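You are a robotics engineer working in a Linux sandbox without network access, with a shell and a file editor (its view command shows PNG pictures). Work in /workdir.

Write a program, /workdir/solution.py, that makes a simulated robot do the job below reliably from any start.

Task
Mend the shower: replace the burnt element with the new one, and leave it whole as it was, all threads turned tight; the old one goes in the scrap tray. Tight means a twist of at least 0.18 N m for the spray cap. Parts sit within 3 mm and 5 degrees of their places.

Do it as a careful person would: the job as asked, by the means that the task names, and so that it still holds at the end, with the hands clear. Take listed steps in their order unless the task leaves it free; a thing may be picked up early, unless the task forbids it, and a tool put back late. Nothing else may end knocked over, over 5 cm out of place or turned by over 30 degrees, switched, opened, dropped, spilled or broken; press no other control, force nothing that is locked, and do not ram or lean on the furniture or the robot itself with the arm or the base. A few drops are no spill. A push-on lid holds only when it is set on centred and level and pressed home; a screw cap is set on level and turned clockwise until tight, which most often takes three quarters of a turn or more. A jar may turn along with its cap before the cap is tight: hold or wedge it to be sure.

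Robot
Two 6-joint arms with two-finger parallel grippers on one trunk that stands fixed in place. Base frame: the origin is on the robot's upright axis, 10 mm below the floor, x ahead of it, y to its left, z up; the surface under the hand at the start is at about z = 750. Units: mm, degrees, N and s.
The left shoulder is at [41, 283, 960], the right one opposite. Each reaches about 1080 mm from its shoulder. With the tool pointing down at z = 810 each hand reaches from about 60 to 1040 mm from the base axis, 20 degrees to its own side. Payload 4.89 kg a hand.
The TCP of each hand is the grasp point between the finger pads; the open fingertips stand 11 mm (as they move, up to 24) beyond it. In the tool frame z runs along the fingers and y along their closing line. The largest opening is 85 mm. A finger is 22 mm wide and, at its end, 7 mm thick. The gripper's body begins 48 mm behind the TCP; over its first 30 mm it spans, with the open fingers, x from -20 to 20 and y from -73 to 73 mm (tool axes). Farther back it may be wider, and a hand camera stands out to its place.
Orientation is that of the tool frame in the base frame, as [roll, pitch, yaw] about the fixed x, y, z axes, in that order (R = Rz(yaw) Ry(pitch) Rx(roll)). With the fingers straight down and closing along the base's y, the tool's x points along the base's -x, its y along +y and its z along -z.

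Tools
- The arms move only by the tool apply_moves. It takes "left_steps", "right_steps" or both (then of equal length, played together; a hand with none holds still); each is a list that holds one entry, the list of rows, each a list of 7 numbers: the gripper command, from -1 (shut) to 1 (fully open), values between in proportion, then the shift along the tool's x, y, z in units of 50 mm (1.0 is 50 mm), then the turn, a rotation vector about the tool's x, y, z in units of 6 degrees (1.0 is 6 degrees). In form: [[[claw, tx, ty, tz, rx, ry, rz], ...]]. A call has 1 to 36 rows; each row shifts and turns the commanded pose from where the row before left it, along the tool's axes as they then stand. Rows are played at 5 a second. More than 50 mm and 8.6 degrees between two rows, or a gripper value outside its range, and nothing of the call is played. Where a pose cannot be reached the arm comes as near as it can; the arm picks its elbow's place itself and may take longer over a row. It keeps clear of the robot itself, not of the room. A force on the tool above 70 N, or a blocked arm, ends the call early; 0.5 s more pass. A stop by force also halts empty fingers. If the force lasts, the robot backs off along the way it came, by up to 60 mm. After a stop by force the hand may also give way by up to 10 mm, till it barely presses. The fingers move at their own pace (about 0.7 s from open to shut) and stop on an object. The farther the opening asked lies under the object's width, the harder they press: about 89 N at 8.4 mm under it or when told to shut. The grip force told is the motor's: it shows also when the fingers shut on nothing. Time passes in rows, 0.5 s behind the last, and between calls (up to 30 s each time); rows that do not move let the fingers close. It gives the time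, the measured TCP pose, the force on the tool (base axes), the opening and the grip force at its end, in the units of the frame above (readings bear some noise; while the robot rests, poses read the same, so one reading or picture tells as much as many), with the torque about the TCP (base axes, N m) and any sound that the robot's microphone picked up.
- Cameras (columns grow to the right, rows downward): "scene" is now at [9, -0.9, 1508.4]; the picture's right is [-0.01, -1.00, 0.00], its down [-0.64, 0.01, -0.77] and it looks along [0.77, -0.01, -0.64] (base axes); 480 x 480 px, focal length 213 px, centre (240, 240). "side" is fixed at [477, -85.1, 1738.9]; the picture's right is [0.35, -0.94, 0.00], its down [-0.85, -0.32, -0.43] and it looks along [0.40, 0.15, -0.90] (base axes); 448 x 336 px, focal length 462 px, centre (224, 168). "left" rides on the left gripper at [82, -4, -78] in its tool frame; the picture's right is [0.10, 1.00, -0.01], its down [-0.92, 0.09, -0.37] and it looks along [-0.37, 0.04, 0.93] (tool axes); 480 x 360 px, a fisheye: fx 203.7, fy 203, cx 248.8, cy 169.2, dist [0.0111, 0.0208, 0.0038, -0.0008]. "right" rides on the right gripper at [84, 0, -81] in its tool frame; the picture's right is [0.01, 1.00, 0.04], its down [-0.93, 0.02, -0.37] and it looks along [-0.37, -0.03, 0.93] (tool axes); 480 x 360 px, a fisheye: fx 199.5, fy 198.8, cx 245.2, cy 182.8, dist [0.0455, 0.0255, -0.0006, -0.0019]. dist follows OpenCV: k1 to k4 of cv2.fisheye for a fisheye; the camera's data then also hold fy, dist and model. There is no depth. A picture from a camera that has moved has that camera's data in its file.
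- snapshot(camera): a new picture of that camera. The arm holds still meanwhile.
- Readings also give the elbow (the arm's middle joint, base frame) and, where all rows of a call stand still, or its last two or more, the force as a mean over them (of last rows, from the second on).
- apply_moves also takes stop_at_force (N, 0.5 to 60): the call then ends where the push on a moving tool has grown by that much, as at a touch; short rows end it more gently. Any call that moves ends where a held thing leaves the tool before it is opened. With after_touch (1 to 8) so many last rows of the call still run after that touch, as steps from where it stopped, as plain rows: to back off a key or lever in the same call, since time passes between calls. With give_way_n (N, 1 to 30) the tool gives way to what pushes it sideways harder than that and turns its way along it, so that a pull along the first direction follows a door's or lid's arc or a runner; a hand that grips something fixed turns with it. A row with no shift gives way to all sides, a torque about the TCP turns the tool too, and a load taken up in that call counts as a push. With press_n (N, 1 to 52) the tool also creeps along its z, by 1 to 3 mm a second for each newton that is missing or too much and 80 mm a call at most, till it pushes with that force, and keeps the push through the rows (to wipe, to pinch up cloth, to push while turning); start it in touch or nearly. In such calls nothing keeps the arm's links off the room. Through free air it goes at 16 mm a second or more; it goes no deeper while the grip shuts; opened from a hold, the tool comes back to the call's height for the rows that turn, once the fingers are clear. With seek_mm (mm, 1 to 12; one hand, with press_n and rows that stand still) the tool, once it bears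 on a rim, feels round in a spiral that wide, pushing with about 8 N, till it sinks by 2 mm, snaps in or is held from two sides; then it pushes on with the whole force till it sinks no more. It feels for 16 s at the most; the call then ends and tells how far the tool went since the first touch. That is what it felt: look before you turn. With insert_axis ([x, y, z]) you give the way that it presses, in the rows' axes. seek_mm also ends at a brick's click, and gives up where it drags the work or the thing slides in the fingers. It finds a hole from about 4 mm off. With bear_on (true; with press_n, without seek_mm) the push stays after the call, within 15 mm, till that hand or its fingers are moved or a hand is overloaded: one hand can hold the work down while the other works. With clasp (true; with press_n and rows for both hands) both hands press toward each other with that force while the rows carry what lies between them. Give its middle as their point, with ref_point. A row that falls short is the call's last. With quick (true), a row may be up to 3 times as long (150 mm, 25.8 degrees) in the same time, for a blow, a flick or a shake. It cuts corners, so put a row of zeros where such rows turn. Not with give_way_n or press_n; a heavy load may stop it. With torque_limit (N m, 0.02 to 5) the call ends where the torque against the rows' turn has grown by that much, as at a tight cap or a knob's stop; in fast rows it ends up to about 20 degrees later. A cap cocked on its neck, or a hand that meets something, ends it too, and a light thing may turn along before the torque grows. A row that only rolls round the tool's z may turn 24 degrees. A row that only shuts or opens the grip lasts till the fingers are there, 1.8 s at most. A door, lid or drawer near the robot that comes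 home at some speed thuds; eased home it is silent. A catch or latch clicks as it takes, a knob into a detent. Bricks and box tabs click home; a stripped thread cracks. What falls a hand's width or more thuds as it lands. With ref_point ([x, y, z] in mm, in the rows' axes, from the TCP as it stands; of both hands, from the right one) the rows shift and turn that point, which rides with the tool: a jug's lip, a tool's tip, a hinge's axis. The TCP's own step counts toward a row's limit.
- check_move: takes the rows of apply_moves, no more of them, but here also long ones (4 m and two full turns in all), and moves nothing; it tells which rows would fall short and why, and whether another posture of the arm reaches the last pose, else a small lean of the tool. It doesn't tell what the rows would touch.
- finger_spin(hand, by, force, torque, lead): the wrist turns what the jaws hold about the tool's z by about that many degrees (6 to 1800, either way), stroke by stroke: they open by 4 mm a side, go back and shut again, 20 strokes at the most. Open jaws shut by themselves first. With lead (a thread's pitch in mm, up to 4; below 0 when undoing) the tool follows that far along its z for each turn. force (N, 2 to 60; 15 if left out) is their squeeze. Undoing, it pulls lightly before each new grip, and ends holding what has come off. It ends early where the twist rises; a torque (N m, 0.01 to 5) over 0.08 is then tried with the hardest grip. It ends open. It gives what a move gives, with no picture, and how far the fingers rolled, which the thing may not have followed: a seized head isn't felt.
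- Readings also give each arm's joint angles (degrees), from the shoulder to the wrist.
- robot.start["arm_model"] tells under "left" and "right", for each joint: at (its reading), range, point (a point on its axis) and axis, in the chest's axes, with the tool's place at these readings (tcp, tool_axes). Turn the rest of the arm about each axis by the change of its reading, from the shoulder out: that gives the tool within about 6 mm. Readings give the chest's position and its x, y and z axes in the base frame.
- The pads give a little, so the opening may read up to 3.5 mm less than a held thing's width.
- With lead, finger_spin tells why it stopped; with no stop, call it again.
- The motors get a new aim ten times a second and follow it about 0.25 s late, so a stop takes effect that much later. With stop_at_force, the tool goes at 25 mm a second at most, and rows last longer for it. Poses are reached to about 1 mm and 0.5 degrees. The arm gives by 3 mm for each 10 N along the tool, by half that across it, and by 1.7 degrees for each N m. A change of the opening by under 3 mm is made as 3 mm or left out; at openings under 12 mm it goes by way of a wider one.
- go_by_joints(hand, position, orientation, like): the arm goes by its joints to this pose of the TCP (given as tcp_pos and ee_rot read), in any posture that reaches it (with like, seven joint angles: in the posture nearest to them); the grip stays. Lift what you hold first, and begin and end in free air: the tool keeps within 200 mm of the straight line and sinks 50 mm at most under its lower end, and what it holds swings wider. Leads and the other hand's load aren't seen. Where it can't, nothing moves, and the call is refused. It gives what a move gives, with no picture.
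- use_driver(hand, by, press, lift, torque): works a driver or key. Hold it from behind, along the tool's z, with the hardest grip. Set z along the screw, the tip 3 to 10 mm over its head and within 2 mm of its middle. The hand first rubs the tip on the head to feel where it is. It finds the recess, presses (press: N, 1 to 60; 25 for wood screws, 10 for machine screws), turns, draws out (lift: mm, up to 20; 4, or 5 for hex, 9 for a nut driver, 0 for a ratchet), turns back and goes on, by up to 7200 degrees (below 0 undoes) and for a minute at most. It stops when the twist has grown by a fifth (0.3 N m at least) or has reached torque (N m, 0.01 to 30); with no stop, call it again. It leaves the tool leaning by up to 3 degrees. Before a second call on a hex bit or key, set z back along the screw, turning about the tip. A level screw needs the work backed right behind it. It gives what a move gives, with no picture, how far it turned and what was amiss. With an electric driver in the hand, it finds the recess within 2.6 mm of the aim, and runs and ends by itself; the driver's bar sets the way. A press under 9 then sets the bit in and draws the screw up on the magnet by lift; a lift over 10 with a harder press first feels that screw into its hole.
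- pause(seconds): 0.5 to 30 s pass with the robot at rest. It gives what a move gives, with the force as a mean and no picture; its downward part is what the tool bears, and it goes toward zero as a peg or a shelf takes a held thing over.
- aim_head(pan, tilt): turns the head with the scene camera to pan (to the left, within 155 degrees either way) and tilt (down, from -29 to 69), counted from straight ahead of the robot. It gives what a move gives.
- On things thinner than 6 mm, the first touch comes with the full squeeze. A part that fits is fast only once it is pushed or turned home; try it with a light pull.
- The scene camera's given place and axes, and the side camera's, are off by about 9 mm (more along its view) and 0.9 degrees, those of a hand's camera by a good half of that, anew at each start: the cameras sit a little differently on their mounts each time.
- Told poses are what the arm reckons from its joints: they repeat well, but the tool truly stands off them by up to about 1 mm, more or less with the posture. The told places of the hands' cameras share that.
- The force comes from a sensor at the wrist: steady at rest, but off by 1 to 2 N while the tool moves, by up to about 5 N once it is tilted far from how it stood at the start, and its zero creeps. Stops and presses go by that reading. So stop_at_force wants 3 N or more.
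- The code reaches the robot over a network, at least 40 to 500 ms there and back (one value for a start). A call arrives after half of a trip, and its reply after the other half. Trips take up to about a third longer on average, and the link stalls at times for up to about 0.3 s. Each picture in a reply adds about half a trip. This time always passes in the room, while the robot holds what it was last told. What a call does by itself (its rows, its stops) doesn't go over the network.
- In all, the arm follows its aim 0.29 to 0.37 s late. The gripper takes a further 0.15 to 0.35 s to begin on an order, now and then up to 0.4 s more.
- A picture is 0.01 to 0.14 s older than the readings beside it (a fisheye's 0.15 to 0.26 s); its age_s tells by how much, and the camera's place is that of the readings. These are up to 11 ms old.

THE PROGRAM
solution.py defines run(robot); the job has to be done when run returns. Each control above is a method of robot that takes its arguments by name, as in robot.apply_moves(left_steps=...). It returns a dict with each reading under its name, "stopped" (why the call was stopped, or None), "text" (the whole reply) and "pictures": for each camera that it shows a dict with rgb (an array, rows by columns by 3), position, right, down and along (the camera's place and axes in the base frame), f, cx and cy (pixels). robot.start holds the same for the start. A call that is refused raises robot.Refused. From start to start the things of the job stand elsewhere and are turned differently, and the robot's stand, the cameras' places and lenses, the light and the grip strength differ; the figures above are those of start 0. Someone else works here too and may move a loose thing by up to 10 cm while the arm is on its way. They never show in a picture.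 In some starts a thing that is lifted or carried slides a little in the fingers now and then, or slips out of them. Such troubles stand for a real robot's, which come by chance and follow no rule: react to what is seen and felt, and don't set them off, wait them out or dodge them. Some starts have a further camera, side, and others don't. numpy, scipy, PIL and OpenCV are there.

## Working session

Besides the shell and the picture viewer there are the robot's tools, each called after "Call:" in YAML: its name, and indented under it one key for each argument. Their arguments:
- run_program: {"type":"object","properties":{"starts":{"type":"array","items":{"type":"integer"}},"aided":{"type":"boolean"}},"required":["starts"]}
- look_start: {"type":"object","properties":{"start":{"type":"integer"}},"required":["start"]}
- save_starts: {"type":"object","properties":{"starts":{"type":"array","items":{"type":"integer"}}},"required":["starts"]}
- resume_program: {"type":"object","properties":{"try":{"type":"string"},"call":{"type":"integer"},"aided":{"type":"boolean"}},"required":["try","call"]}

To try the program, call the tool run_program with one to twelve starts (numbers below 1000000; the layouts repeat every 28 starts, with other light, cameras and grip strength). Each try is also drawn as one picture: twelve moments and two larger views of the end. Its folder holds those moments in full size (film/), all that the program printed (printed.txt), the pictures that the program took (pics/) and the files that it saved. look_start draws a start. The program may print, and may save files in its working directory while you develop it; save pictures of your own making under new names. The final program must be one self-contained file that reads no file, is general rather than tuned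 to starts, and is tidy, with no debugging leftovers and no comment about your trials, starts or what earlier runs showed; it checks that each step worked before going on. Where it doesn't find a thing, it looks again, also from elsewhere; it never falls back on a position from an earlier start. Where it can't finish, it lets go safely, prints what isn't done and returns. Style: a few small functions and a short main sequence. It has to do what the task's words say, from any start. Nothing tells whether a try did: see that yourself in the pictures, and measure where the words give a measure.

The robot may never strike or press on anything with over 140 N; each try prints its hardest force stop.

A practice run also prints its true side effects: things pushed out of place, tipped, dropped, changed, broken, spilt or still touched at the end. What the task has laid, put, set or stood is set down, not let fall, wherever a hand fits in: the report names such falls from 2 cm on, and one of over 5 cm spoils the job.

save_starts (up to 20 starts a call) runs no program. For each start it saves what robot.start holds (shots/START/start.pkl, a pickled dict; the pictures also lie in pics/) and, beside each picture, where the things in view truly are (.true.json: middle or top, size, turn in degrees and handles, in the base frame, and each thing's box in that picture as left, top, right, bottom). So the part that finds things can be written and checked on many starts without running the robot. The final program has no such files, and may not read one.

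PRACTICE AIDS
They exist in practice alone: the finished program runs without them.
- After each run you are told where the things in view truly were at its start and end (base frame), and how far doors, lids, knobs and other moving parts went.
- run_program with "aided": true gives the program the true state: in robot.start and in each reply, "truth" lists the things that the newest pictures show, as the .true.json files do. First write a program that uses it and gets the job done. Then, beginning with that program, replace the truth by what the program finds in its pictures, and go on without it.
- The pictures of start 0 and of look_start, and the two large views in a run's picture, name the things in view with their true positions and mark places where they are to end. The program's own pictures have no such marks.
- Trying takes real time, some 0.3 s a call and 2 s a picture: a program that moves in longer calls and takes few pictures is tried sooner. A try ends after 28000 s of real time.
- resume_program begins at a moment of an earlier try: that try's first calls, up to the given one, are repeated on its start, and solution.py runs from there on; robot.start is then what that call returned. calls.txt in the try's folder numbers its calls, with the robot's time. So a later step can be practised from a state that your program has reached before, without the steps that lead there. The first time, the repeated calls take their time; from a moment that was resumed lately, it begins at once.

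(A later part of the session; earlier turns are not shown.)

```bash
cd /workdir && ls && wc -l src/* && cat src/a_geom.py src/b_view.py src/c_table.py
```

```text
cache
exp
pics
runs
shots
solution.py
src
src_v1
src_v2
start0
tools
v
  143 src/a_geom.py
  113 src/b_view.py
  158 src/c_table.py
  247 src/d_parts.py
  232 src/e_hand.py
  250 src/f_handling.py
  346 src/g_job.py
 1489 total
"""Mend the electric shower: open it, swap the heating element, close it again.

Lengths are in mm, angles in degrees, poses are 4 x 4 matrices in the base frame.
A part's pose sits in the middle of its top, with z running down its axis to its foot.
"""
import contextlib
import functools
import itertools

import cv2
import numpy as np
from numpy.linalg import inv, norm
from scipy import ndimage
from scipy.optimize import least_squares, minimize
from scipy.spatial.transform import Rotation

X, Y, Z = np.eye(3)


class Trouble(Exception):
    """A step did not work."""


class NoRoom(Trouble):
    """An arm cannot get where it is needed without coming too near to something."""


# ---------------------------------------------------------------- geometry

def unit(v):
    v = np.asarray(v, float)
    return v / np.maximum(norm(v, axis=-1, keepdims=True), 1e-9)


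def heading(v):
    return np.degrees(np.arctan2(v[1], v[0]))


def level(degrees):
    return np.array([np.cos(np.radians(degrees)), np.sin(np.radians(degrees)), 0.])


def wrap(angle, period=360.):
    return (angle + period / 2) % period - period / 2


def at_height(p, z):
    return np.array([p[0], p[1], z], float)


def pose(p, axes=np.eye(3)):
    T = np.eye(4)
    T[:3, :3], T[:3, 3] = axes, p
    return T


def origin(T):
    return T[..., :3, 3]


def axis(T):
    return T[..., :3, 2]


def turn(vector):
    """The pose of a turn about a vector, by its length."""
    return pose(0., cv2.Rodrigues(np.radians(vector))[0])


def turn_between(a, b):
    """The vector, in the axes of pose a, of the turn that leads to pose b."""
    return Rotation.from_matrix(a[:3, :3].T @ b[:3, :3]).as_rotvec(degrees=True)


def leant(T, lean, toward):
    """A pose tipped about its origin, so that what pointed down leans toward a heading."""
    return pose(origin(T)) @ turn(lean * level(toward - 90)) @ pose(-origin(T)) @ T


def frame(p, x, z):
    """The pose at p with the given z, and an x as near as can be to the given one."""
    y = unit(np.cross(z, x))
    return pose(p, np.column_stack([np.cross(y, unit(z)), y, unit(z)]))


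def down(p, yaw=0.):
    """The pose at p whose z points down; at yaw 0 a hand's camera is on the robot's side."""
    return frame(p, -level(yaw), -Z)


def between(a, b, roll=0., step=40., swing=8.):
    """The poses that lead from a (left out) to b, with a further roll about their own z."""
    spin = turn_between(a, b)
    n = int(max(norm(origin(b) - origin(a)) / step, norm(spin + roll * Z) / swing)) + 1
    return np.array([pose(t * (origin(b) - origin(a))) @ a @ turn(t * spin) @ turn(t * roll * Z)
                     for t in np.arange(1, n + 1) / n])


def climb(score, steps, rounds=2):
    """The offsets, of about the size of the steps, at which a score is highest, and that score."""
    free = np.diag(np.asarray(steps, float))[np.nonzero(steps)]
    x = np.zeros(len(free))
    for size in .4 ** np.arange(rounds):
        corners = x + size * np.vstack([0 * x, np.eye(len(x))])
        x = minimize(lambda x: -score(x @ free), x, method='Nelder-Mead',
                     options=dict(initial_simplex=corners, xatol=.03, fatol=np.inf)).x
    return x @ free, score(x @ free)


def nudged(T, offsets):
    """A pose shifted along and turned about its own axes."""
    return T @ pose(offsets[:3]) @ turn(offsets[3:6])


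def shoulder(side):
    return np.array([60., 420. * side, 960.])


def arm_posture(side, poses):
    """Elbow-up postures for tool poses (side: 1 left, -1 right).

    Gives the slack (negative out of reach or beyond a joint's range), the corners of
    the links from the elbow to the wrist, and the angle of the last joint."""
    base, tx, tz = shoulder(side), poses[:, :3, 0], axis(poses)
    wrist3 = origin(poses) - 242 * tz
    d = wrist3 - base
    far = np.maximum(norm(d[:, :2], axis=1), 135)
    pan = np.arctan2(d[:, 1], d[:, 0]) + side * np.arcsin(134 / far)
    u = np.column_stack([np.cos(pan), np.sin(pan), 0 * pan])
    v = np.cross(Z, u)
    a = unit(np.cross(tz, v))
    wrist2 = wrist3 - 100 * a
    out, up = np.sum((wrist2 - base) * u, 1), wrist2[:, 2] - base[2]
    span = np.hypot(out, up)
    bend = np.arccos(np.clip((span ** 2 - 425 ** 2 - 392.2 ** 2) / (2 * 425 * 392.2), -1, 1))
    lift = np.arctan2(out, up) - np.arctan2(392.2 * np.sin(bend), 425 + 392.2 * np.cos(bend))
    elbow = base + 425 * (np.sin(lift)[:, None] * u + np.cos(lift)[:, None] * Z)
    pitch = np.degrees(lift + bend + np.arctan2(a[:, 2], np.sum(a * u, 1)))
    sway = np.degrees(np.arcsin(np.clip(np.sum(tz * v, 1), -1, 1)))
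    roll = np.degrees(np.arctan2(-np.sum(np.cross(a, tx) * tz, 1), -np.sum(a * tx, 1)))
    slack = np.min([816.5 - span, far - 260, 3 * (150 - np.degrees(bend)), 3 * (150 - abs(pitch - 103)),
                    3 * (70 - abs(sway)), 3 * (171 - abs(roll))], axis=0)
    return slack, np.stack([elbow, wrist2 + 134 * side * v, wrist2, wrist3], axis=1), roll


# ---------------------------------------------------------------- cameras

def blur(image, sigma):
    return cv2.GaussianBlur(np.float32(image), (0, 0), sigma)


def disc(radius):
    return cv2.getStructuringElement(cv2.MORPH_ELLIPSE, (2 * radius + 1,) * 2)


def patch(centre, reach, step, across=X, along=Y):
    """A square grid of points about a centre."""
    s = np.arange(-reach, reach + step / 2, step)
    return centre + s[:, None, None] * across + s[None, :, None] * along


class View:
    """A picture of a hand's fisheye camera, with the correction of its seat and its white."""

    def __init__(self, picture, mount, white):
        self.rgb = np.ascontiguousarray(picture['rgb'], np.uint8)
        self.grey = np.float32(self.rgb).mean(2)
        self.mount, self.white = mount, white
        self.told = frame(picture['position'], picture['right'], picture['along'])
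        self.focal = np.array([picture['f'], picture['fy']])
        self.centre = np.array([picture['cx'], picture['cy']]) - .5
        self.dist = np.r_[np.array(picture['dist'])[::-1], 1.]
        self.correct()

    def correct(self):
        seat = nudged(self.told, self.mount)
        self.place, self.axes = origin(seat), seat[:3, :3]

    def project(self, points):
        local = (np.asarray(points) - self.place) @ self.axes
        off = np.maximum(np.hypot(local[..., 0], local[..., 1]), 1e-9)
        angle = np.minimum(np.arctan2(off, local[..., 2]), 1.6)
        scale = angle * np.polyval(self.dist, angle ** 2) / off
        return local[..., :2] * scale[..., None] * self.focal + self.centre

    def rays(self, pixels):
        flat = (np.asarray(pixels, float) - self.centre) / self.focal
        angles = np.linspace(0, 1.6, 801)
        angle = np.interp(norm(flat, axis=-1), angles * np.polyval(self.dist, angles ** 2), angles)[..., None]
        return np.concatenate([unit(flat) * np.sin(angle), np.cos(angle)], axis=-1) @ self.axes.T

    def sample(self, image, grid, outside=0.):
        """What an image made from this picture shows at a grid of points in the room."""
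        return cv2.remap(np.float32(image), np.float32(self.project(grid)), None, cv2.INTER_LINEAR,
                         borderValue=(outside,) * 4)

    def lit(self):
        """The pixels that are clear of the black fingers and corners."""
        dark = cv2.morphologyEx(np.uint8(blur(self.rgb.max(2), 1) < 35), cv2.MORPH_OPEN, disc(3))
        return cv2.dilate(dark, disc(7)) == 0

    def warmth(self):
        """About 1 for the element's orange, 0 for grey and black, -1 for the cup's blue."""
        r, g, b = cv2.split(np.float32(blur(self.rgb, .6) / self.white))
        return 2.8 * (r - b) / (r + g + b + .3)

    def slopes(self):
        """How steeply the brightness rises along the rows and down the columns."""
        shade = blur(np.log(self.grey + 20), 1.2)
        return np.dstack([cv2.Sobel(shade, -1, 1, 0), cv2.Sobel(shade, -1, 0, 1)]) / 8

    def features(self):
        points, codes = cv2.SIFT_create(contrastThreshold=.02, enable_precise_upscale=True).detectAndCompute(
            np.uint8(self.grey), np.uint8(self.lit))
        return np.array([k.pt for k in points]), np.sqrt(codes / codes.sum(1, keepdims=True))


def crossings(a, b, in_a, in_b):
    """Where the rays of matched points in two views meet, how far off, and by how many pixels they miss."""
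    ra, rb, base = a.rays(in_a), b.rays(in_b), b.place - a.place
    normal = np.cross(ra, rb)
    size = np.maximum(np.sum(normal ** 2, 1), 1e-9)
    far = np.array([np.sum(np.cross(base, r) * normal, 1) / size for r in (rb, ra)])
    miss = a.focal[0] * (normal @ base) / np.sqrt(size) / np.maximum(norm(far, axis=0), 1e-9)
    return a.place + far[0][:, None] * ra, far.min(0), miss


def matches(a, b):
    (in_a, code_a), (in_b, code_b) = a.features, b.features
    unlike = 1 - code_a @ code_b.T
    best, two = unlike.argmin(1), np.partition(unlike, 1, axis=1)
    sure = (unlike.argmin(0)[best] == np.arange(len(best))) & (two[:, 0] < .6 * two[:, 1])
    in_a, in_b = in_a[sure], in_b[best[sure]]
    _, far, miss = crossings(a, b, in_a, in_b)
    sound = (far > 60) & (far < 2000) & (abs(miss) < 4 + 2000 / np.maximum(far, 1))
    return a, b, in_a[sound], in_b[sound]


def calibrate(views, mounts):
    """Corrects the seats of both hand cameras so that their pictures agree; gives the points that they share."""
    pairs = [matches(a, b) for a, b in itertools.combinations(views, 2) if norm(a.place - b.place) > 40]
    pairs = [pair for pair in pairs if len(pair[2]) >= 8]

    def errors(x):
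        mounts[:] = x.reshape(2, 6)
        for view in views:
            view.correct()
        return np.concatenate([crossings(*pair)[2] / .3 for pair in pairs] + list(mounts / np.repeat([5, .5], 3)))

    for tolerance in (5, 1):
        errors(least_squares(errors, mounts.flatten(), loss='cauchy', f_scale=tolerance, max_nfev=12).x)
    return np.concatenate([points[abs(miss) < 1] for points, _, miss in (crossings(*pair) for pair in pairs)])


# ---------------------------------------------------------------- the table and what stands on it

ROUGH_TABLE = 745.
TALLEST = 290.


def grain(view, grid, within):
    """The fine texture that a view shows on a plane, inside a mask."""
    ok = (view.sample(within, grid) > .99) & (norm(grid - view.place, axis=-1) < 900)
    shade = view.sample(np.log(blur(view.grey, .8) + 10), grid) * ok
    fine, coarse = (blur(shade, s) / (blur(ok, s) + 1e-6) for s in (1, 3))
    return np.tanh((fine - coarse) / .015) * ok


def on_table(view, image):
    """The usual value of an image over the middle of the table."""
    middle = patch(np.array([750, 0, ROUGH_TABLE]), 240, 8, X, 2 * Y)
    return np.median(view.sample(image, middle)[view.sample(view.lit, middle) > .99], axis=0)


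def plain_regions(view):
    """Numbers the regions of a picture that have the table's tint and no sharp edge in them."""
    shade = np.log(np.float32(view.rgb) + 10)
    fine = blur(shade, 1.1) - blur(shade, 3)
    slope = norm([cv2.Sobel(fine, -1, 1, 0), cv2.Sobel(fine, -1, 0, 1)], axis=0).max(2) / 8
    tint = (blur(shade, 1.5) - on_table(view, shade)).std(2)
    faint = max(.007, 2.8 * on_table(view, slope))
    edge = ndimage.binary_propagation(slope > 2 * faint, np.ones((3, 3)), slope > faint)
    plain = np.uint8(~edge & (tint < .09) & view.lit & (view.grey < 250))
    return cv2.dilate(np.uint16(ndimage.label(cv2.erode(plain, disc(4)))[0]), disc(4))


def table_height(views, guess=ROUGH_TABLE):
    """The height of the plane on which the textures of all views fall together."""
    plain = [plain_regions(view) > 0 for view in views]

    def agreement(z):
        grid = patch(np.array([750, 0, z]), 450, 5)
        grains = np.array([grain(view, grid, mask) for view, mask in zip(views, plain)])
        return np.sum(grains.sum(0) ** 2) / np.sum(grains ** 2)

    for step in (8, 2, .5):
        guess = max(guess + step * np.arange(-5, 6), key=agreement)
    return guess


def largest(mask):
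    blobs = ndimage.label(mask)[0]
    return mask & (blobs == np.bincount(blobs.ravel(), mask.ravel()).argmax())


def hull(mask):
    return cv2.fillConvexPoly(np.zeros(mask.shape, np.uint8), cv2.convexHull(cv2.findNonZero(np.uint8(mask))), 1) > 0


def bare_table(views, grid):
    """For each view, where on the table's plane it sees the bare top: plain, and grained as in the others."""
    regions = [plain_regions(view) for view in views]
    grains = [grain(view, grid, r > 0) for view, r in zip(views, regions)]
    for view, region, own in zip(views, regions, grains):
        rest, number = sum(grains) - own, np.int32(np.rint(view.sample(region, grid)) * (own != 0))
        terms = own * rest, own ** 2, rest ** 2, own != 0
        both, a, b, size = (np.bincount(number.ravel(), t.ravel())[number] + 1e-9 for t in terms)
        whole = both / np.sqrt(a * b) > .42 + 3 / np.sqrt(size)
        both, a, b, size = (blur(t, 4) + 1e-9 for t in terms)
        yield ndimage.binary_opening(whole & (both / np.sqrt(a * b) > .3), disc(3))


def spot_oblong(views, centre, reach, hue, outline, within):
    """Searches a level plane for a shape of a hue: how well it matches, its middle and its long direction."""
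    grid, flat, votes, seen, found = patch(centre, reach, 4), patch(0 * Z, 160, 4), 0, .01, []
    for view in views:
        tone, depth, _ = cv2.split(cv2.cvtColor(view.sample(view.rgb / view.white, grid), cv2.COLOR_RGB2HSV))
        lit = view.sample(view.lit, grid)
        votes, seen = votes + lit * (depth > .3) * (abs(wrap(tone - hue)) < 14), seen + lit
    image = np.float32(np.clip(2.5 * votes / seen - .5, 0, 1) * within(grid))
    for degrees in range(0, 360, 5):
        out = outline(flat @ level(degrees), flat @ level(degrees + 90))
        inside, around = out < 0, abs(out - 20) < 10
        match = cv2.filter2D(image, -1, inside / inside.sum() - around / around.sum())
        found.append((match.max(), grid.reshape(-1, 3)[match.argmax()], level(degrees)))
    return max(found, key=lambda f: f[0])


def off_tray(along, across):
    return np.maximum(abs(along) - 75, abs(across) - 54)


def off_board(along, across):
    """How far points lie off the bare wood of the board that carries the shower."""
    return np.max([abs(along) - 112, abs(across) - 68, 48 - np.hypot(along - 36, across)], axis=0)


def before_leaflet(points, layers):
    """Which cells lie in the free air over the leaflet's leaning front, found as a plane among the points."""
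    points = points[(abs(points[:, 2] - layers[0, 0, 0, 2] - 160) < 130) & (points[:, 0] < 1400)]
    trio = points[np.random.default_rng(0).integers(len(points), size=(3, 500))]
    normals = unit(np.cross(trio[1] - trio[0], trio[2] - trio[0]))
    near = (abs(points @ normals.T - np.sum(normals * trio[0], 1)) < 5) & (abs(abs(normals[:, 2]) - .35) < .2)
    on = points[near[:, near.sum(0).argmax()]]
    normal = np.linalg.svd(on - on.mean(0), full_matrices=False)[2][2]
    ahead, along = (layers - on.mean(0)) @ normal * np.sign(normal[2]), unit(np.cross(normal, Z))
    first, last = np.percentile(on @ along, [1, 99]) + [-40, 40]
    return (ahead > 8) & (ahead[0] < 30) & (layers @ along > first) & (layers @ along < last)


def behind(view, image, grid, layers):
    """What an image on the table's grid holds behind the points of the layers, as seen from a view."""
    eye, corner = view.place, grid[0, 0]
    feet = eye + (layers - eye) * (corner[2] - eye[2]) / (layers[..., 2:] - eye[2])
    return np.array([cv2.remap(np.float32(image), where, None, cv2.INTER_LINEAR)
                     for where in np.float32((feet - corner)[..., 1::-1] / 4)])


class Relief:
    """A height map of the table: whatever the pictures do not see the bare top through is solid."""

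    def __init__(self, views, points, table):
        grid = patch(np.array([800, 0, table]), 800, 4)[75:-75]
        self.cells = patch(np.array([800, 0, table]), 800, 10)[30:-30]
        layers = np.array([self.cells + h * Z for h in np.arange(0, TALLEST, 10)])
        bares = list(bare_table(views, grid))
        top = hull(largest(ndimage.binary_opening(sum(bares) > 1, disc(3))))
        counts = sum(behind(view, np.dstack([bare, top * view.sample(view.lit & (view.grey < 250), grid)]), grid, layers)
                     for view, bare in zip(views, bares))
        through, seen = counts[..., 0], counts[..., 1]
        solid = through < np.clip(.27 * seen, .9, np.where(layers[..., 2] < table + 100, 3.5, 1.9))
        solid &= ~before_leaflet(points, layers)
        self.inland = cv2.resize(4 * ndimage.distance_transform_edt(top), self.cells.shape[1::-1])
        self.plainness = through[0] / (seen[0] + 1)
        self.height = np.zeros(self.inland.shape)
        layer = foot = ndimage.binary_dilation(ndimage.binary_opening(solid[0] & (self.inland > 30)))
        for k in range(len(solid)):
            layer = solid[k] & foot & ndimage.binary_dilation(layer)
            self.height[layer] = 10 * k + 10

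    def settle(self, middle, along, half, height):
        """Puts a known height in the place of the estimate, over an oblong."""
        flat = self.cells - middle
        self.height[(abs(flat @ along) < half[0]) & (abs(flat @ np.cross(Z, along)) < half[1])] = height
        self.air = 10 * ndimage.distance_transform_edt(np.arange(0, 450, 10) > ndimage.grey_opening(self.height, 2)[..., None])

    def distance(self, points):
        index = np.moveaxis(points - self.cells[0, 0], -1, 0) / 10
        return ndimage.map_coordinates(self.air, index, order=1, mode='nearest')

    def within(self, points):
        return self.at(self.inland, points) > 10

    def open_ground(self, points):
        """Where a loose part may lie: on the table, and not inside what stands there."""
        return self.within(points) & (self.at(ndimage.grey_erosion(self.height, 5), points) < 60)

    def at(self, image, points):
        """What an image on the map's cells holds under the points."""
        return ndimage.map_coordinates(image, np.moveaxis(points - self.cells[0, 0], -1, 0)[:2] / 10, order=1)
```

```bash
cd /workdir && cat src/d_parts.py
```

```text
# ---------------------------------------------------------------- the parts, by their looks

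SPRAY_HOLES = np.array([r * level(360 * k / n) for r, n in ((6, 6), (13, 12), (20, 24)) for k in range(n)])
CIRCLE = np.array([level(a) for a in range(0, 360, 15)])
LIKELY, MATCH, SURE = .5, .6, .68
PINS = 7. * np.array([X, -X])
STANDING, LYING, ASKEW, AXIAL = (2, 2, 0, 0, 0, 0), (0, 3, 3, 8, 0, 0), (2, 2, 0, 4, 4, 0), (0, 0, 2, 0, 0, 0)


def placed(T, points):
    return points @ T[:3, :3].T + origin(T)


class Part:
    """A round part of the shower, made of cylinders: from, to (counted from its top), radius, tone.

    In its seat its top stands `rise` over the socket. A hand takes it from above with the TCP `depth` under its top,
    or crosswise at its `waist`."""

    def __init__(self, size):
        self.size, self.pose = size, None
        self.fell = self.hemmed_in = self.upturned = False
        self.length, self.rise, self.waist = size * np.array([self.length, self.rise, self.waist])
        self.pieces = np.array(self.pieces) * [size, size, size, 1]
        self.width, self.radius = 2 * self.pieces[0, 2], self.pieces[:, 2].max()
        self.to_middle = pose(self.length / 2 * Z)

    @property
    def middle(self):
        return origin(self.pose @ self.to_middle)

    @property
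    def stands(self):
        return axis(self.pose)[2] < -.9

    def span(self, grip):
        """How wide the part is along the closing line of a hand."""
        return self.length if abs(axis(self.pose) @ grip[:3, 1]) > .7 else self.width

    def lying(self, middle, degrees):
        return frame(middle, Z, level(degrees)) @ inv(self.to_middle)

    def drawing(self, view, T, corner, shape):
        """The part's tones as a view would show them, three times enlarged."""
        canvas, eye = np.zeros(shape, np.float32), (view.place - origin(T)) @ axis(T)
        for start, end, radius, tone in sorted(self.pieces, key=lambda p: -abs(np.clip(eye, p[0], p[1]) - eye)):
            rims = placed(T, np.vstack([radius * CIRCLE + start * Z, radius * CIRCLE + end * Z]))
            outline = cv2.convexHull(np.int32(16 * (3 * (view.project(rims) - corner) + 1)))
            cv2.fillConvexPoly(canvas, outline, tone, shift=4)
        return canvas

    def fit(self, views, T, steps):
        """How well the part matches the views (up to 1) at its best pose near T, and that pose."""
        middle, crops = T @ self.to_middle, []
        for view in views:
            half = int(view.focal[0] * (self.length / 2 + 22) / norm(origin(middle) - view.place))
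            centre = np.rint(view.project(origin(middle)))
            crop = cv2.getRectSubPix(np.float32(self.tone(view)), (2 * half + 1,) * 2, centre)
            crops.append((view, centre - half, cv2.resize(crop, None, fx=3, fy=3)))

        def score(x):
            total = 0
            for view, corner, crop in crops:
                drawn = self.drawing(view, nudged(middle, x) @ inv(self.to_middle), corner, crop.shape)
                near = cv2.dilate(drawn, np.ones((19, 19), np.uint8)) > 0
                a, b = drawn[near], crop[near]
                if len(a):
                    total += np.mean((a - a.mean()) * b) / (a.std() * np.hypot(b.std(), .1) + 1e-9)
            return total / len(crops)

        x, match = climb(score, steps)
        return match, nudged(middle, x) @ inv(self.to_middle)

    def spot(self, views, centre, reach, within):
        """The pose, on its side on the table about a centre, in which the part matches the views best."""
        grid, flat, found = patch(centre + self.radius * Z, reach, 1.5), patch(0 * Z, 45, 1.5), []
        weights = [view.sample(view.lit, grid) / norm(grid - view.place, axis=-1) ** 4 + 1e-16 for view in views]
        image = np.average([view.sample(self.tone(view), grid) for view in views], axis=0, weights=weights)
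        image = np.float32(image * within(grid))
        for degrees in range(0, 360, 15):
            along, across = flat @ level(degrees) + self.length / 2, abs(flat @ level(degrees + 90))
            stencil = blur(sum(t * ((along > a) & (along <= b) & (across < r)) for a, b, r, t in self.pieces), 1.3)
            near = (along > -10) & (along < self.pieces[-1, 1] + 10) & (across < self.radius + 10)
            stencil = np.float32((stencil - stencil[near].mean()) * near)
            mean, square = (cv2.filter2D(i, -1, np.float32(near / near.sum())) for i in (image, image ** 2))
            match = cv2.filter2D(image, -1, stencil / norm(stencil)) / np.sqrt(square - mean ** 2 + .01)
            found.append((match.max(), self.lying(grid.reshape(-1, 3)[match.argmax()], degrees)))
        return max(found, key=lambda f: f[0])[1]

    def find(self, views, centre, reach, within):
        """Searches the table about a centre: how well the part matches, and its pose."""
        T = self.spot(views, centre, reach, within)
        middle = origin(T @ self.to_middle)
        guesses = [(T, LYING), (self.lying(middle, heading(-axis(T))), LYING),
                   (down(at_height(middle, centre[2] + self.length)), STANDING)]
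        views = sorted(views, key=lambda v: norm(v.place - middle) / (v.sample(v.lit, patch(middle, 30, 10)).mean() + .01))
        return max((self.fit(views[:3], *guess) for guess in guesses), key=lambda f: f[0])


class Element(Part):
    name, length, rise, waist, depth = 'new element', 57, 48.6, 29.5, -10.5
    pieces = [(0, 13, 11.5, 1), (13, 42.5, 10.8, .25), (42.5, 46.7, 13, 1)]

    def tone(self, view):
        return np.clip(view.warmth, 0, 1)

    def shows_top(self, view):
        return True

    def pin_roll(self, view, T):
        """The roll, from the x of a pose, of the line through the two pins, from a view of the foot; or None."""
        r, g, _ = cv2.split(blur(view.rgb, .6) / view.white)
        flat = patch(0 * Z, 18, .5)
        yellow = view.sample(g / (r + .05), placed(T, self.size * flat + self.pieces[-1, 1] * Z))
        brass = np.clip(yellow - np.median(yellow[norm(flat, axis=-1) < 9]) - .06, 0, .15)
        face = ndimage.binary_erosion(hull(largest(ndimage.binary_opening(brass == 0, disc(2)))), disc(2))
        spread, lines = np.linalg.eigh(np.cov(flat[face].T, aweights=brass[face] + 1e-6))
        return heading(lines[:, 2]) if spread[2] > 30 and spread[1] < 10 else None


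class BurntElement(Element):
    name = 'burnt element'
    pieces = [(*piece[:3], 1) for piece in Element.pieces]

    def tone(self, view):
        return np.clip(2 - 4 * (view.rgb / view.white).max(2), 0, 1)


class Cup(Part):
    name, length, rise, waist, depth = 'heating cup', 55, 55, 27.5, 12
    pieces = [(0, 55, 19, 1)]

    def tone(self, view):
        blue = np.clip(-3 * view.warmth - .4, 0, 1)
        return np.maximum(blue, ndimage.binary_fill_holes(blue > .1) & (view.grey < 40))

    def shows_top(self, view):
        """Whether the end that is taken for the top is closed: no darker than its rim."""
        face, rim = view.sample(view.grey, placed(self.pose, self.size * np.array([11 * CIRCLE, 17 * CIRCLE])))
        return np.median(face) > .6 * np.median(rim)


class Cap(Part):
    """Its top is known by the spray holes; where they do not show, it is known by its outline."""

    name, length, rise, waist, depth = 'spray cap', 63, 62.6, 31.5, 16
    pieces = [(0, 63, 27.5, 1)]

    def spot_top(self, view, T, reach):
        """How well the spray holes match about a pose, also a little nearer or farther, and their pose."""
        match, top, size = spot_holes(view, T, reach, self.size * np.array([.91, .955, 1, 1.045, 1.09]))
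        return match, pose((origin(top) - view.place) * (self.size / size - 1)) @ top

    def shows_top(self, view):
        return self.spot_top(view, self.pose, 12)[0] > MATCH

    def on_edges(self, view, middles, along):
        """For some middles and one axis: how well the rims and flanks in sight lie on edges (up to 1)."""
        sight = view.place - middles
        side = unit(np.cross(along, sight))
        axes = np.stack([side, np.cross(side, along), np.copysign(1, sight @ along)[:, None] * along], axis=1)
        arc, end = self.radius * CIRCLE[1:12:2], self.length / 2 * Z
        flank = self.radius * X + np.linspace(-.8 * end, .8 * end, len(arc))
        curves = np.array([arc + end, arc - end, flank, -flank, end - arc])
        pixels = view.project(middles[:, None, None] + curves @ axes[:, None])
        slope = cv2.remap(view.slopes, np.float32(pixels.reshape(len(middles), -1, 2)), None, cv2.INTER_LINEAR)
        slope, run = slope.reshape(pixels.shape), unit(np.gradient(pixels, axis=2))
        strength = norm(slope, axis=-1)
        match = np.mean((strength - 1.5 * abs(np.sum(slope * run, -1))) / (strength + .008), axis=2)
        _, mantle, face = np.clip((np.sum(axes * sight[:, None], -1) - [0, self.radius, end[2]]) / 50, 0, 1).T
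        colourless = abs(view.sample(view.warmth, middles[None])[0]) < .5
        return 1.3 * colourless * np.average(match.T, axis=0, weights=[mantle ** 0, mantle, mantle, mantle, face])

    def fit(self, views, T, steps):
        if axis(T)[2] < -.5:
            match, top = self.spot_top(views[0], T, 12)
            if match > MATCH or steps == AXIAL:
                return match * (match > MATCH), fit_holes(views, top, self.size, [.7, .7, 1, 0, 0, 2, 0])[0]

        def score(x):
            middle = nudged(T @ self.to_middle, x)
            return np.mean([self.on_edges(view, origin(middle)[None], axis(middle)) for view in views])

        x, match = climb(score, steps)
        return match, nudged(T @ self.to_middle, x) @ inv(self.to_middle)

    def find(self, views, centre, reach, within):
        match, top = self.spot_top(views[0], down(centre + self.length * Z), reach)
        if match > MATCH:
            return match, top
        places, found = patch(centre, reach, 4).reshape(-1, 3), []
        guesses = [(self.lying(self.radius * Z, degrees), LYING) for degrees in range(0, 180, 12)]
        for T, steps in guesses + [(down(self.length * Z), STANDING)]:
            best = np.argmax(within(places) * self.on_edges(views[0], places + origin(T @ self.to_middle), axis(T)))
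            found.append(self.fit(views, pose(places[best]) @ T, steps))
        return max(found, key=lambda f: f[0])


def spot_holes(view, T, reach, sizes):
    """Searches the plane of a pose for the cap's spray holes: how well they match, their pose and size."""
    grid, found = patch(origin(T), reach + 25, .5, T[:3, 0], T[:3, 1]), []
    shade = blur(np.log(view.sample(view.grey, grid) + 5), 1.8)
    xx, xy, yy = (cv2.Sobel(shade, -1, a, b) for a, b in ((2, 0), (1, 1), (0, 2)))
    dots = blur(np.tanh(np.maximum((xx + yy) / 2 - np.hypot((xx - yy) / 2, xy), 0) / .018), 1.2)
    for size, spin in itertools.product(sizes, range(-28, 30, 4)):
        stencil = np.zeros((101, 101), np.float32)
        stencil[tuple(np.int32(50.5 + 2 * size * placed(turn(spin * Z), SPRAY_HOLES)).T[:2])] = .11
        _, match, _, (col, row) = cv2.minMaxLoc(cv2.filter2D(dots, -1, blur(stencil, 1.5) - blur(stencil, 4)))
        found.append((match, pose(grid[row, col], T[:3, :3]) @ turn(spin * Z), size))
    return max(found, key=lambda f: f[0])


def fit_holes(views, T, size, steps):
    """The cap's pose and size at which its spray holes lie best on the dark dots."""
    shades = [np.log(view.grey + 5) for view in views]
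    darks = [np.minimum(blur(shade, 2.5) - blur(shade, .8), .3) for shade in shades]

    def score(x):
        holes = placed(nudged(T, x), SPRAY_HOLES[None] * (size + x[6]))
        return np.mean([view.sample(dark, holes) for view, dark in zip(views, darks)])

    x, _ = climb(score, steps, 3)
    return nudged(T, x), size + x[6]


def nearest_to_rays(views, points):
    """The point at which the rays from the views through their points meet."""
    squares = [np.eye(3) - np.outer(*[unit(p - view.place)] * 2) for view, p in zip(views, points)]
    return np.linalg.solve(sum(squares), sum(square @ p for square, p in zip(squares, points)))


def fit_socket(views, T, size):
    """How well the socket's two brass rings match near a pose (up to 1), and their pose, with x along their line."""
    points = np.vstack([size * PINS[:, None] + r * CIRCLE for r in (3.1, 1, 5.4)])
    pattern = unit(np.repeat([4, -1, -3], 2 * len(CIRCLE)))
    glows = [np.float32(np.maximum(view.rgb / view.white @ [1, 0, -1], 0)) for view in views]

    def score(T):
        seen = np.array([view.sample(glow, placed(T, points)).ravel() for view, glow in zip(views, glows)])
        return np.mean(unit(seen - seen.mean(1, keepdims=True)) @ pattern)

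    offsets = itertools.product((-1.5, 0, 1.5), (-1.5, 0, 1.5), range(-6, 7, 2), [0], [0], range(0, 180, 12))
    T = max((nudged(T, x) for x in offsets), key=score)
    x, match = climb(lambda x: score(nudged(T, x)), [.6, .6, 1, 0, 0, 5], 3)
    return match, nudged(T, x)
```

```bash
cd /workdir && cat src/e_hand.py
```

```text
# ---------------------------------------------------------------- the arms

OPEN = 85.
SQUEEZE = 5.
HAND_BALLS = [(0, 45, -60, 30), (0, -45, -60, 30), (0, 0, -90, 42), (0, 0, -135, 48), (0, 0, -185, 48),
              (-35, 0, -80, 25), (84, 0, -85, 30), (45, 0, -110, 30)]


def in_jaws(hold, part):
    """A hold as the closed jaws make it: the part midway between them, and square to them."""
    endwise = abs(axis(hold)[1]) > .7
    along = unit(axis(hold) * (Y if endwise else X + Z))
    across = -Z if endwise else np.cross(Y, along)
    return frame(origin(hold @ part.to_middle) * (X + Z), across, along) @ inv(part.to_middle)


class Hand:
    """An arm with its gripper and camera; load is the part that it holds, hold that part's pose in the tool."""

    def __init__(self, bench, name, side, mount):
        self.bench, self.name, self.side, self.mount = bench, name, side, mount
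        self.white, self.opening, self.load, self.hold = np.ones(3, np.float32), OPEN, None, None
        self.read(bench.robot.start)

    def read(self, reply):
        axes = Rotation.from_euler('xyz', reply[f'{self.name}_ee_rot'], degrees=True).as_matrix()
        self.pose = pose(reply[f'{self.name}_tcp_pos'], axes)
        self.force, self.torque, self.width, self.grip = (
            np.array(reply[f'{self.name}_{key}']) for key in ('contact_force', 'torque', 'gripper_width', 'grasp_force'))

    def play(self, poses=(), rest=2, **options):
        """Moves through the poses, then rests for some rows; tells why it stopped early, if it did."""
        claw, path = self.opening / 42.5 - 1, [self.pose, *poses]
        rows = [[claw, *origin(inv(a) @ b) / 50, *turn_between(a, b) / 6] for a, b in zip(path, path[1:])]
        rows = np.array(rows + [[claw, 0, 0, 0, 0, 0, 0]] * rest)
        self.heard = ''
        for some in np.array_split(rows, (len(rows) + 35) // 36):
            reply = self.bench.robot.apply_moves(**{f'{self.name}_steps': [some.tolist()]}, **options)
            self.heard += ''.join(line for line in reply['text'].splitlines() if 'heard' in line)
            self.bench.read(reply)
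            if reply['stopped']:
                return reply['stopped']

    def follow(self, poses):
        """Moves through free air and settles on the last pose."""
        stopped = self.play(poses)
        if not stopped and (norm(origin(self.pose - poses[-1])) > .4 or norm(turn_between(self.pose, poses[-1])) > .3):
            stopped = self.play(between(self.pose, poses[-1]))
        if stopped:
            raise Trouble(f'the {self.name} arm was {stopped}')

    def move(self, goal):
        self.follow(self.route(self.pose, goal))

    def feel(self, goal, force=4., step=4.):
        """Creeps toward a pose; tells whether it met something on the way."""
        return bool(self.play(between(self.pose, goal, step=step), rest=1, stop_at_force=force))

    def lower(self, goal, beyond):
        """Creeps down to a pose and a little beyond; tells whether the load came to bear."""
        return self.feel(pose(6 * Z) @ goal) or self.feel(pose(-beyond * Z) @ goal, step=1.2)

    def draw_back(self, by=50):
        self.move(self.pose @ pose(-by * Z))

    def jaws(self, opening):
        self.opening = min(opening, OPEN)
        self.play(rest=3)

    def grasp(self, part):
        span = part.span(self.pose)
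        self.jaws(span - SQUEEZE)
        if self.grip < 5 or abs(self.width - span) > 6:
            self.let_go(part)
            raise Trouble(f'the fingers did not get hold of the {part.name}')
        self.load, self.hold = part, in_jaws(inv(self.pose) @ part.pose, part)

    def take(self, part, grip):
        """Feels its way to a pose with the open fingers, narrower if they meet something, and shuts them on the part."""
        if self.feel(grip, 5):
            self.draw_back(4)
            self.jaws(part.span(grip) + 5)
            self.feel(grip, 5)
        short = norm(origin(self.pose - grip))
        if short > 7.5:
            part.hemmed_in = not part.hemmed_in
            self.draw_back()
            raise Trouble(f'the fingers did not get around the {part.name}')
        self.move(grip if short < 1.5 else self.pose @ pose(-2 * Z))
        self.grasp(part)
        part.hemmed_in = False

    def release(self, part):
        self.load = None
        self.jaws(part.span(self.pose) + 16)

    def let_go(self, part):
        self.release(part)
        self.draw_back()

    @property
    def by_top(self):
        return axis(self.hold)[2] > .7

    @property
    def offers_top(self):
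        """Whether the load's top stands out between the fingers, free for the other hand."""
        return abs(axis(self.hold)[0]) > .7 and axis(self.hold)[2] < .2

    def look(self):
        return View(self.bench.robot.snapshot(camera=self.name)['pictures'][self.name], self.mount, self.white)

    def balls(self, poses, whole=True):
        """Centres and radii of balls that cover the arm; if whole, its fingers and load too."""
        own = list(HAND_BALLS)
        if whole:
            own += [(0, s * (self.opening / 2 + y), z, 18) for s in (1, -1) for y, z in ((4, 8), (15, -25))]
            if self.load:
                own.append((*origin(self.hold @ self.load.to_middle), np.hypot(self.load.radius, self.load.length / 2)))
        own, links = np.array(own, float), arm_posture(self.side, poses)[1]
        forearm = np.linspace(links[:, 0], links[:, 1], 7, axis=1)
        centres = origin(poses)[:, None] + np.einsum('nij,bj->nbi', poses[:, :3, :3], own[:, :3])
        return np.concatenate([centres, forearm, links[:, 2:]], axis=1), np.r_[own[:, 3], [58] * 9]

    def room(self, poses, whole=True):
        """The free space around the arm at each pose; far below zero where the pose is out of reach."""
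        centres, radii = self.balls(poses, whole)
        free = self.bench.relief.distance(centres)
        for part in self.bench.loose_parts():
            gap = norm(centres - part.middle, axis=-1) - np.hypot(part.radius, part.length / 2)
            at_work = ~np.bool_(whole) & (norm(origin(poses) - part.middle, axis=-1, keepdims=True) < 60)
            free = np.where(at_work, free, np.minimum(free, gap))
        if whole:
            other = self.bench.other(self)
            theirs, sizes = other.balls(other.pose[None])
            free = np.minimum(free, np.min(norm(centres[:, :, None] - theirs[0], axis=-1) - sizes, axis=-1))
        slack = arm_posture(self.side, poses)[0]
        return np.where(slack > 0, np.min(free - radii, axis=1), slack - 200)

    def easiest(self, options, back=0., whole=False):
        """Of (cost, pose) options the best pose that has room, also some way back along its z; else None."""
        costs, poses = map(np.array, zip(*options))
        room = np.minimum(self.room(poses, whole), self.room(poses @ pose(-back * Z), whole))
        best = np.argmin(costs + np.maximum(30 - room, 0) ** 2 / 100)
        return poses[best] if room[best] > -self.bench.leeway else None

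    def outward(self, point):
        return heading(point - shoulder(self.side))

    def raised(self, T, z):
        """A pose lifted to a height, and leant outward as far as the arm needs for that."""
        T = pose(max(z - T[2, 3], 0) * Z) @ T
        tries = np.array([leant(T, lean, self.outward(origin(T))) for lean in range(0, 60, 4)])
        return tries[np.argmax(np.minimum(arm_posture(self.side, tries)[0], 6))]

    def route(self, *stations):
        """Straight legs through the stations, with the wrist rolling the way that its range allows."""
        legs = []
        for a, b in zip(stations, stations[1:]):
            roll = arm_posture(self.side, np.array([a, *between(a, b)]))[2]
            legs.append(between(a, b, roll[-1] - np.unwrap(roll, period=360)[-1], 30))
        return np.concatenate(legs)

    def travel(self, goal):
        """Goes to a pose by the lowest arch that is clear."""
        lowest = self.bench.table + (170 if norm(origin(goal - self.pose)[:2]) > 120 else 50)
        routes = [self.route(self.pose, self.raised(self.pose, z), self.raised(goal, z), goal)
                  for z in np.arange(lowest, self.bench.table + TALLEST + 150, 30)]
        route = min(routes, key=lambda r: np.sum(np.maximum(25 - self.room(r), 0) ** 2) + 10 * len(r))
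        if self.room(route).min() < min(0, *self.room(np.array([self.pose, goal]))) - 15 - self.bench.leeway:
            raise NoRoom(f'the {self.name} arm has no clear way')
        self.follow(route)

    def rest(self):
        aside = down([480, 400 * self.side, ROUGH_TABLE + TALLEST + 90])
        if norm(origin(aside - self.pose)) > 5:
            self.travel(aside)

    def look_at(self, point):
        """A picture from as nearly above a point as there is room for."""
        options = [(far / 40 + lean / 8 + norm(turn_between(self.pose, down(point, yaw))) / 90,
                    leant(down(point, yaw), lean, self.outward(point)) @ pose([-70, 0, -far]))
                   for far in (120, 170, 230, 300) for lean in (0, 15, 30, 45) for yaw in range(0, 360, 30)]
        goal = self.easiest(options, whole=True)
        if goal is None:
            raise NoRoom(f'the {self.name} camera cannot get over the place')
        self.travel(goal)
        return self.look()


class Bench:
    """The robot and all that it has found out about the work."""

    def __init__(self, robot):
        self.robot, self.mounts, self.parts, self.leeway = robot, np.zeros((2, 6)), [], 0
        self.standpoints = itertools.cycle([(0, 0, 0), (-40, 25, 20), (-70, -15, 40)])
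        self.hands = Hand(self, 'left', 1, self.mounts[0]), Hand(self, 'right', -1, self.mounts[1])

    def seat(self, part):
        return self.socket @ pose(-part.rise * Z)

    def in_shower(self, part):
        return norm((part.middle - origin(self.socket))[:2]) < 25

    def in_tray(self, part):
        return off_tray(*placed(inv(self.tray), part.middle)[:2]) < 0

    def other(self, hand):
        return self.hands[hand is self.hands[0]]

    def nearer(self, point):
        return self.hands[int(point[1] < 0)]

    def holder(self, part):
        return next((hand for hand in self.hands if hand.load is part), None)

    def loose_parts(self):
        return [part for part in self.parts if not self.holder(part)]

    def read(self, reply):
        for hand in self.hands:
            hand.read(reply)
        for hand in self.hands:
            part = hand.load
            if part:
                part.pose = hand.pose @ hand.hold
                if hand.grip < 4 or hand.width < part.span(hand.pose) - 8:
                    hand.load, part.fell = None, True
                    part.pose = part.lying(at_height(part.middle, self.table + part.radius), 0)
                    raise Trouble(f'the {part.name} slipped out of the fingers')
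```

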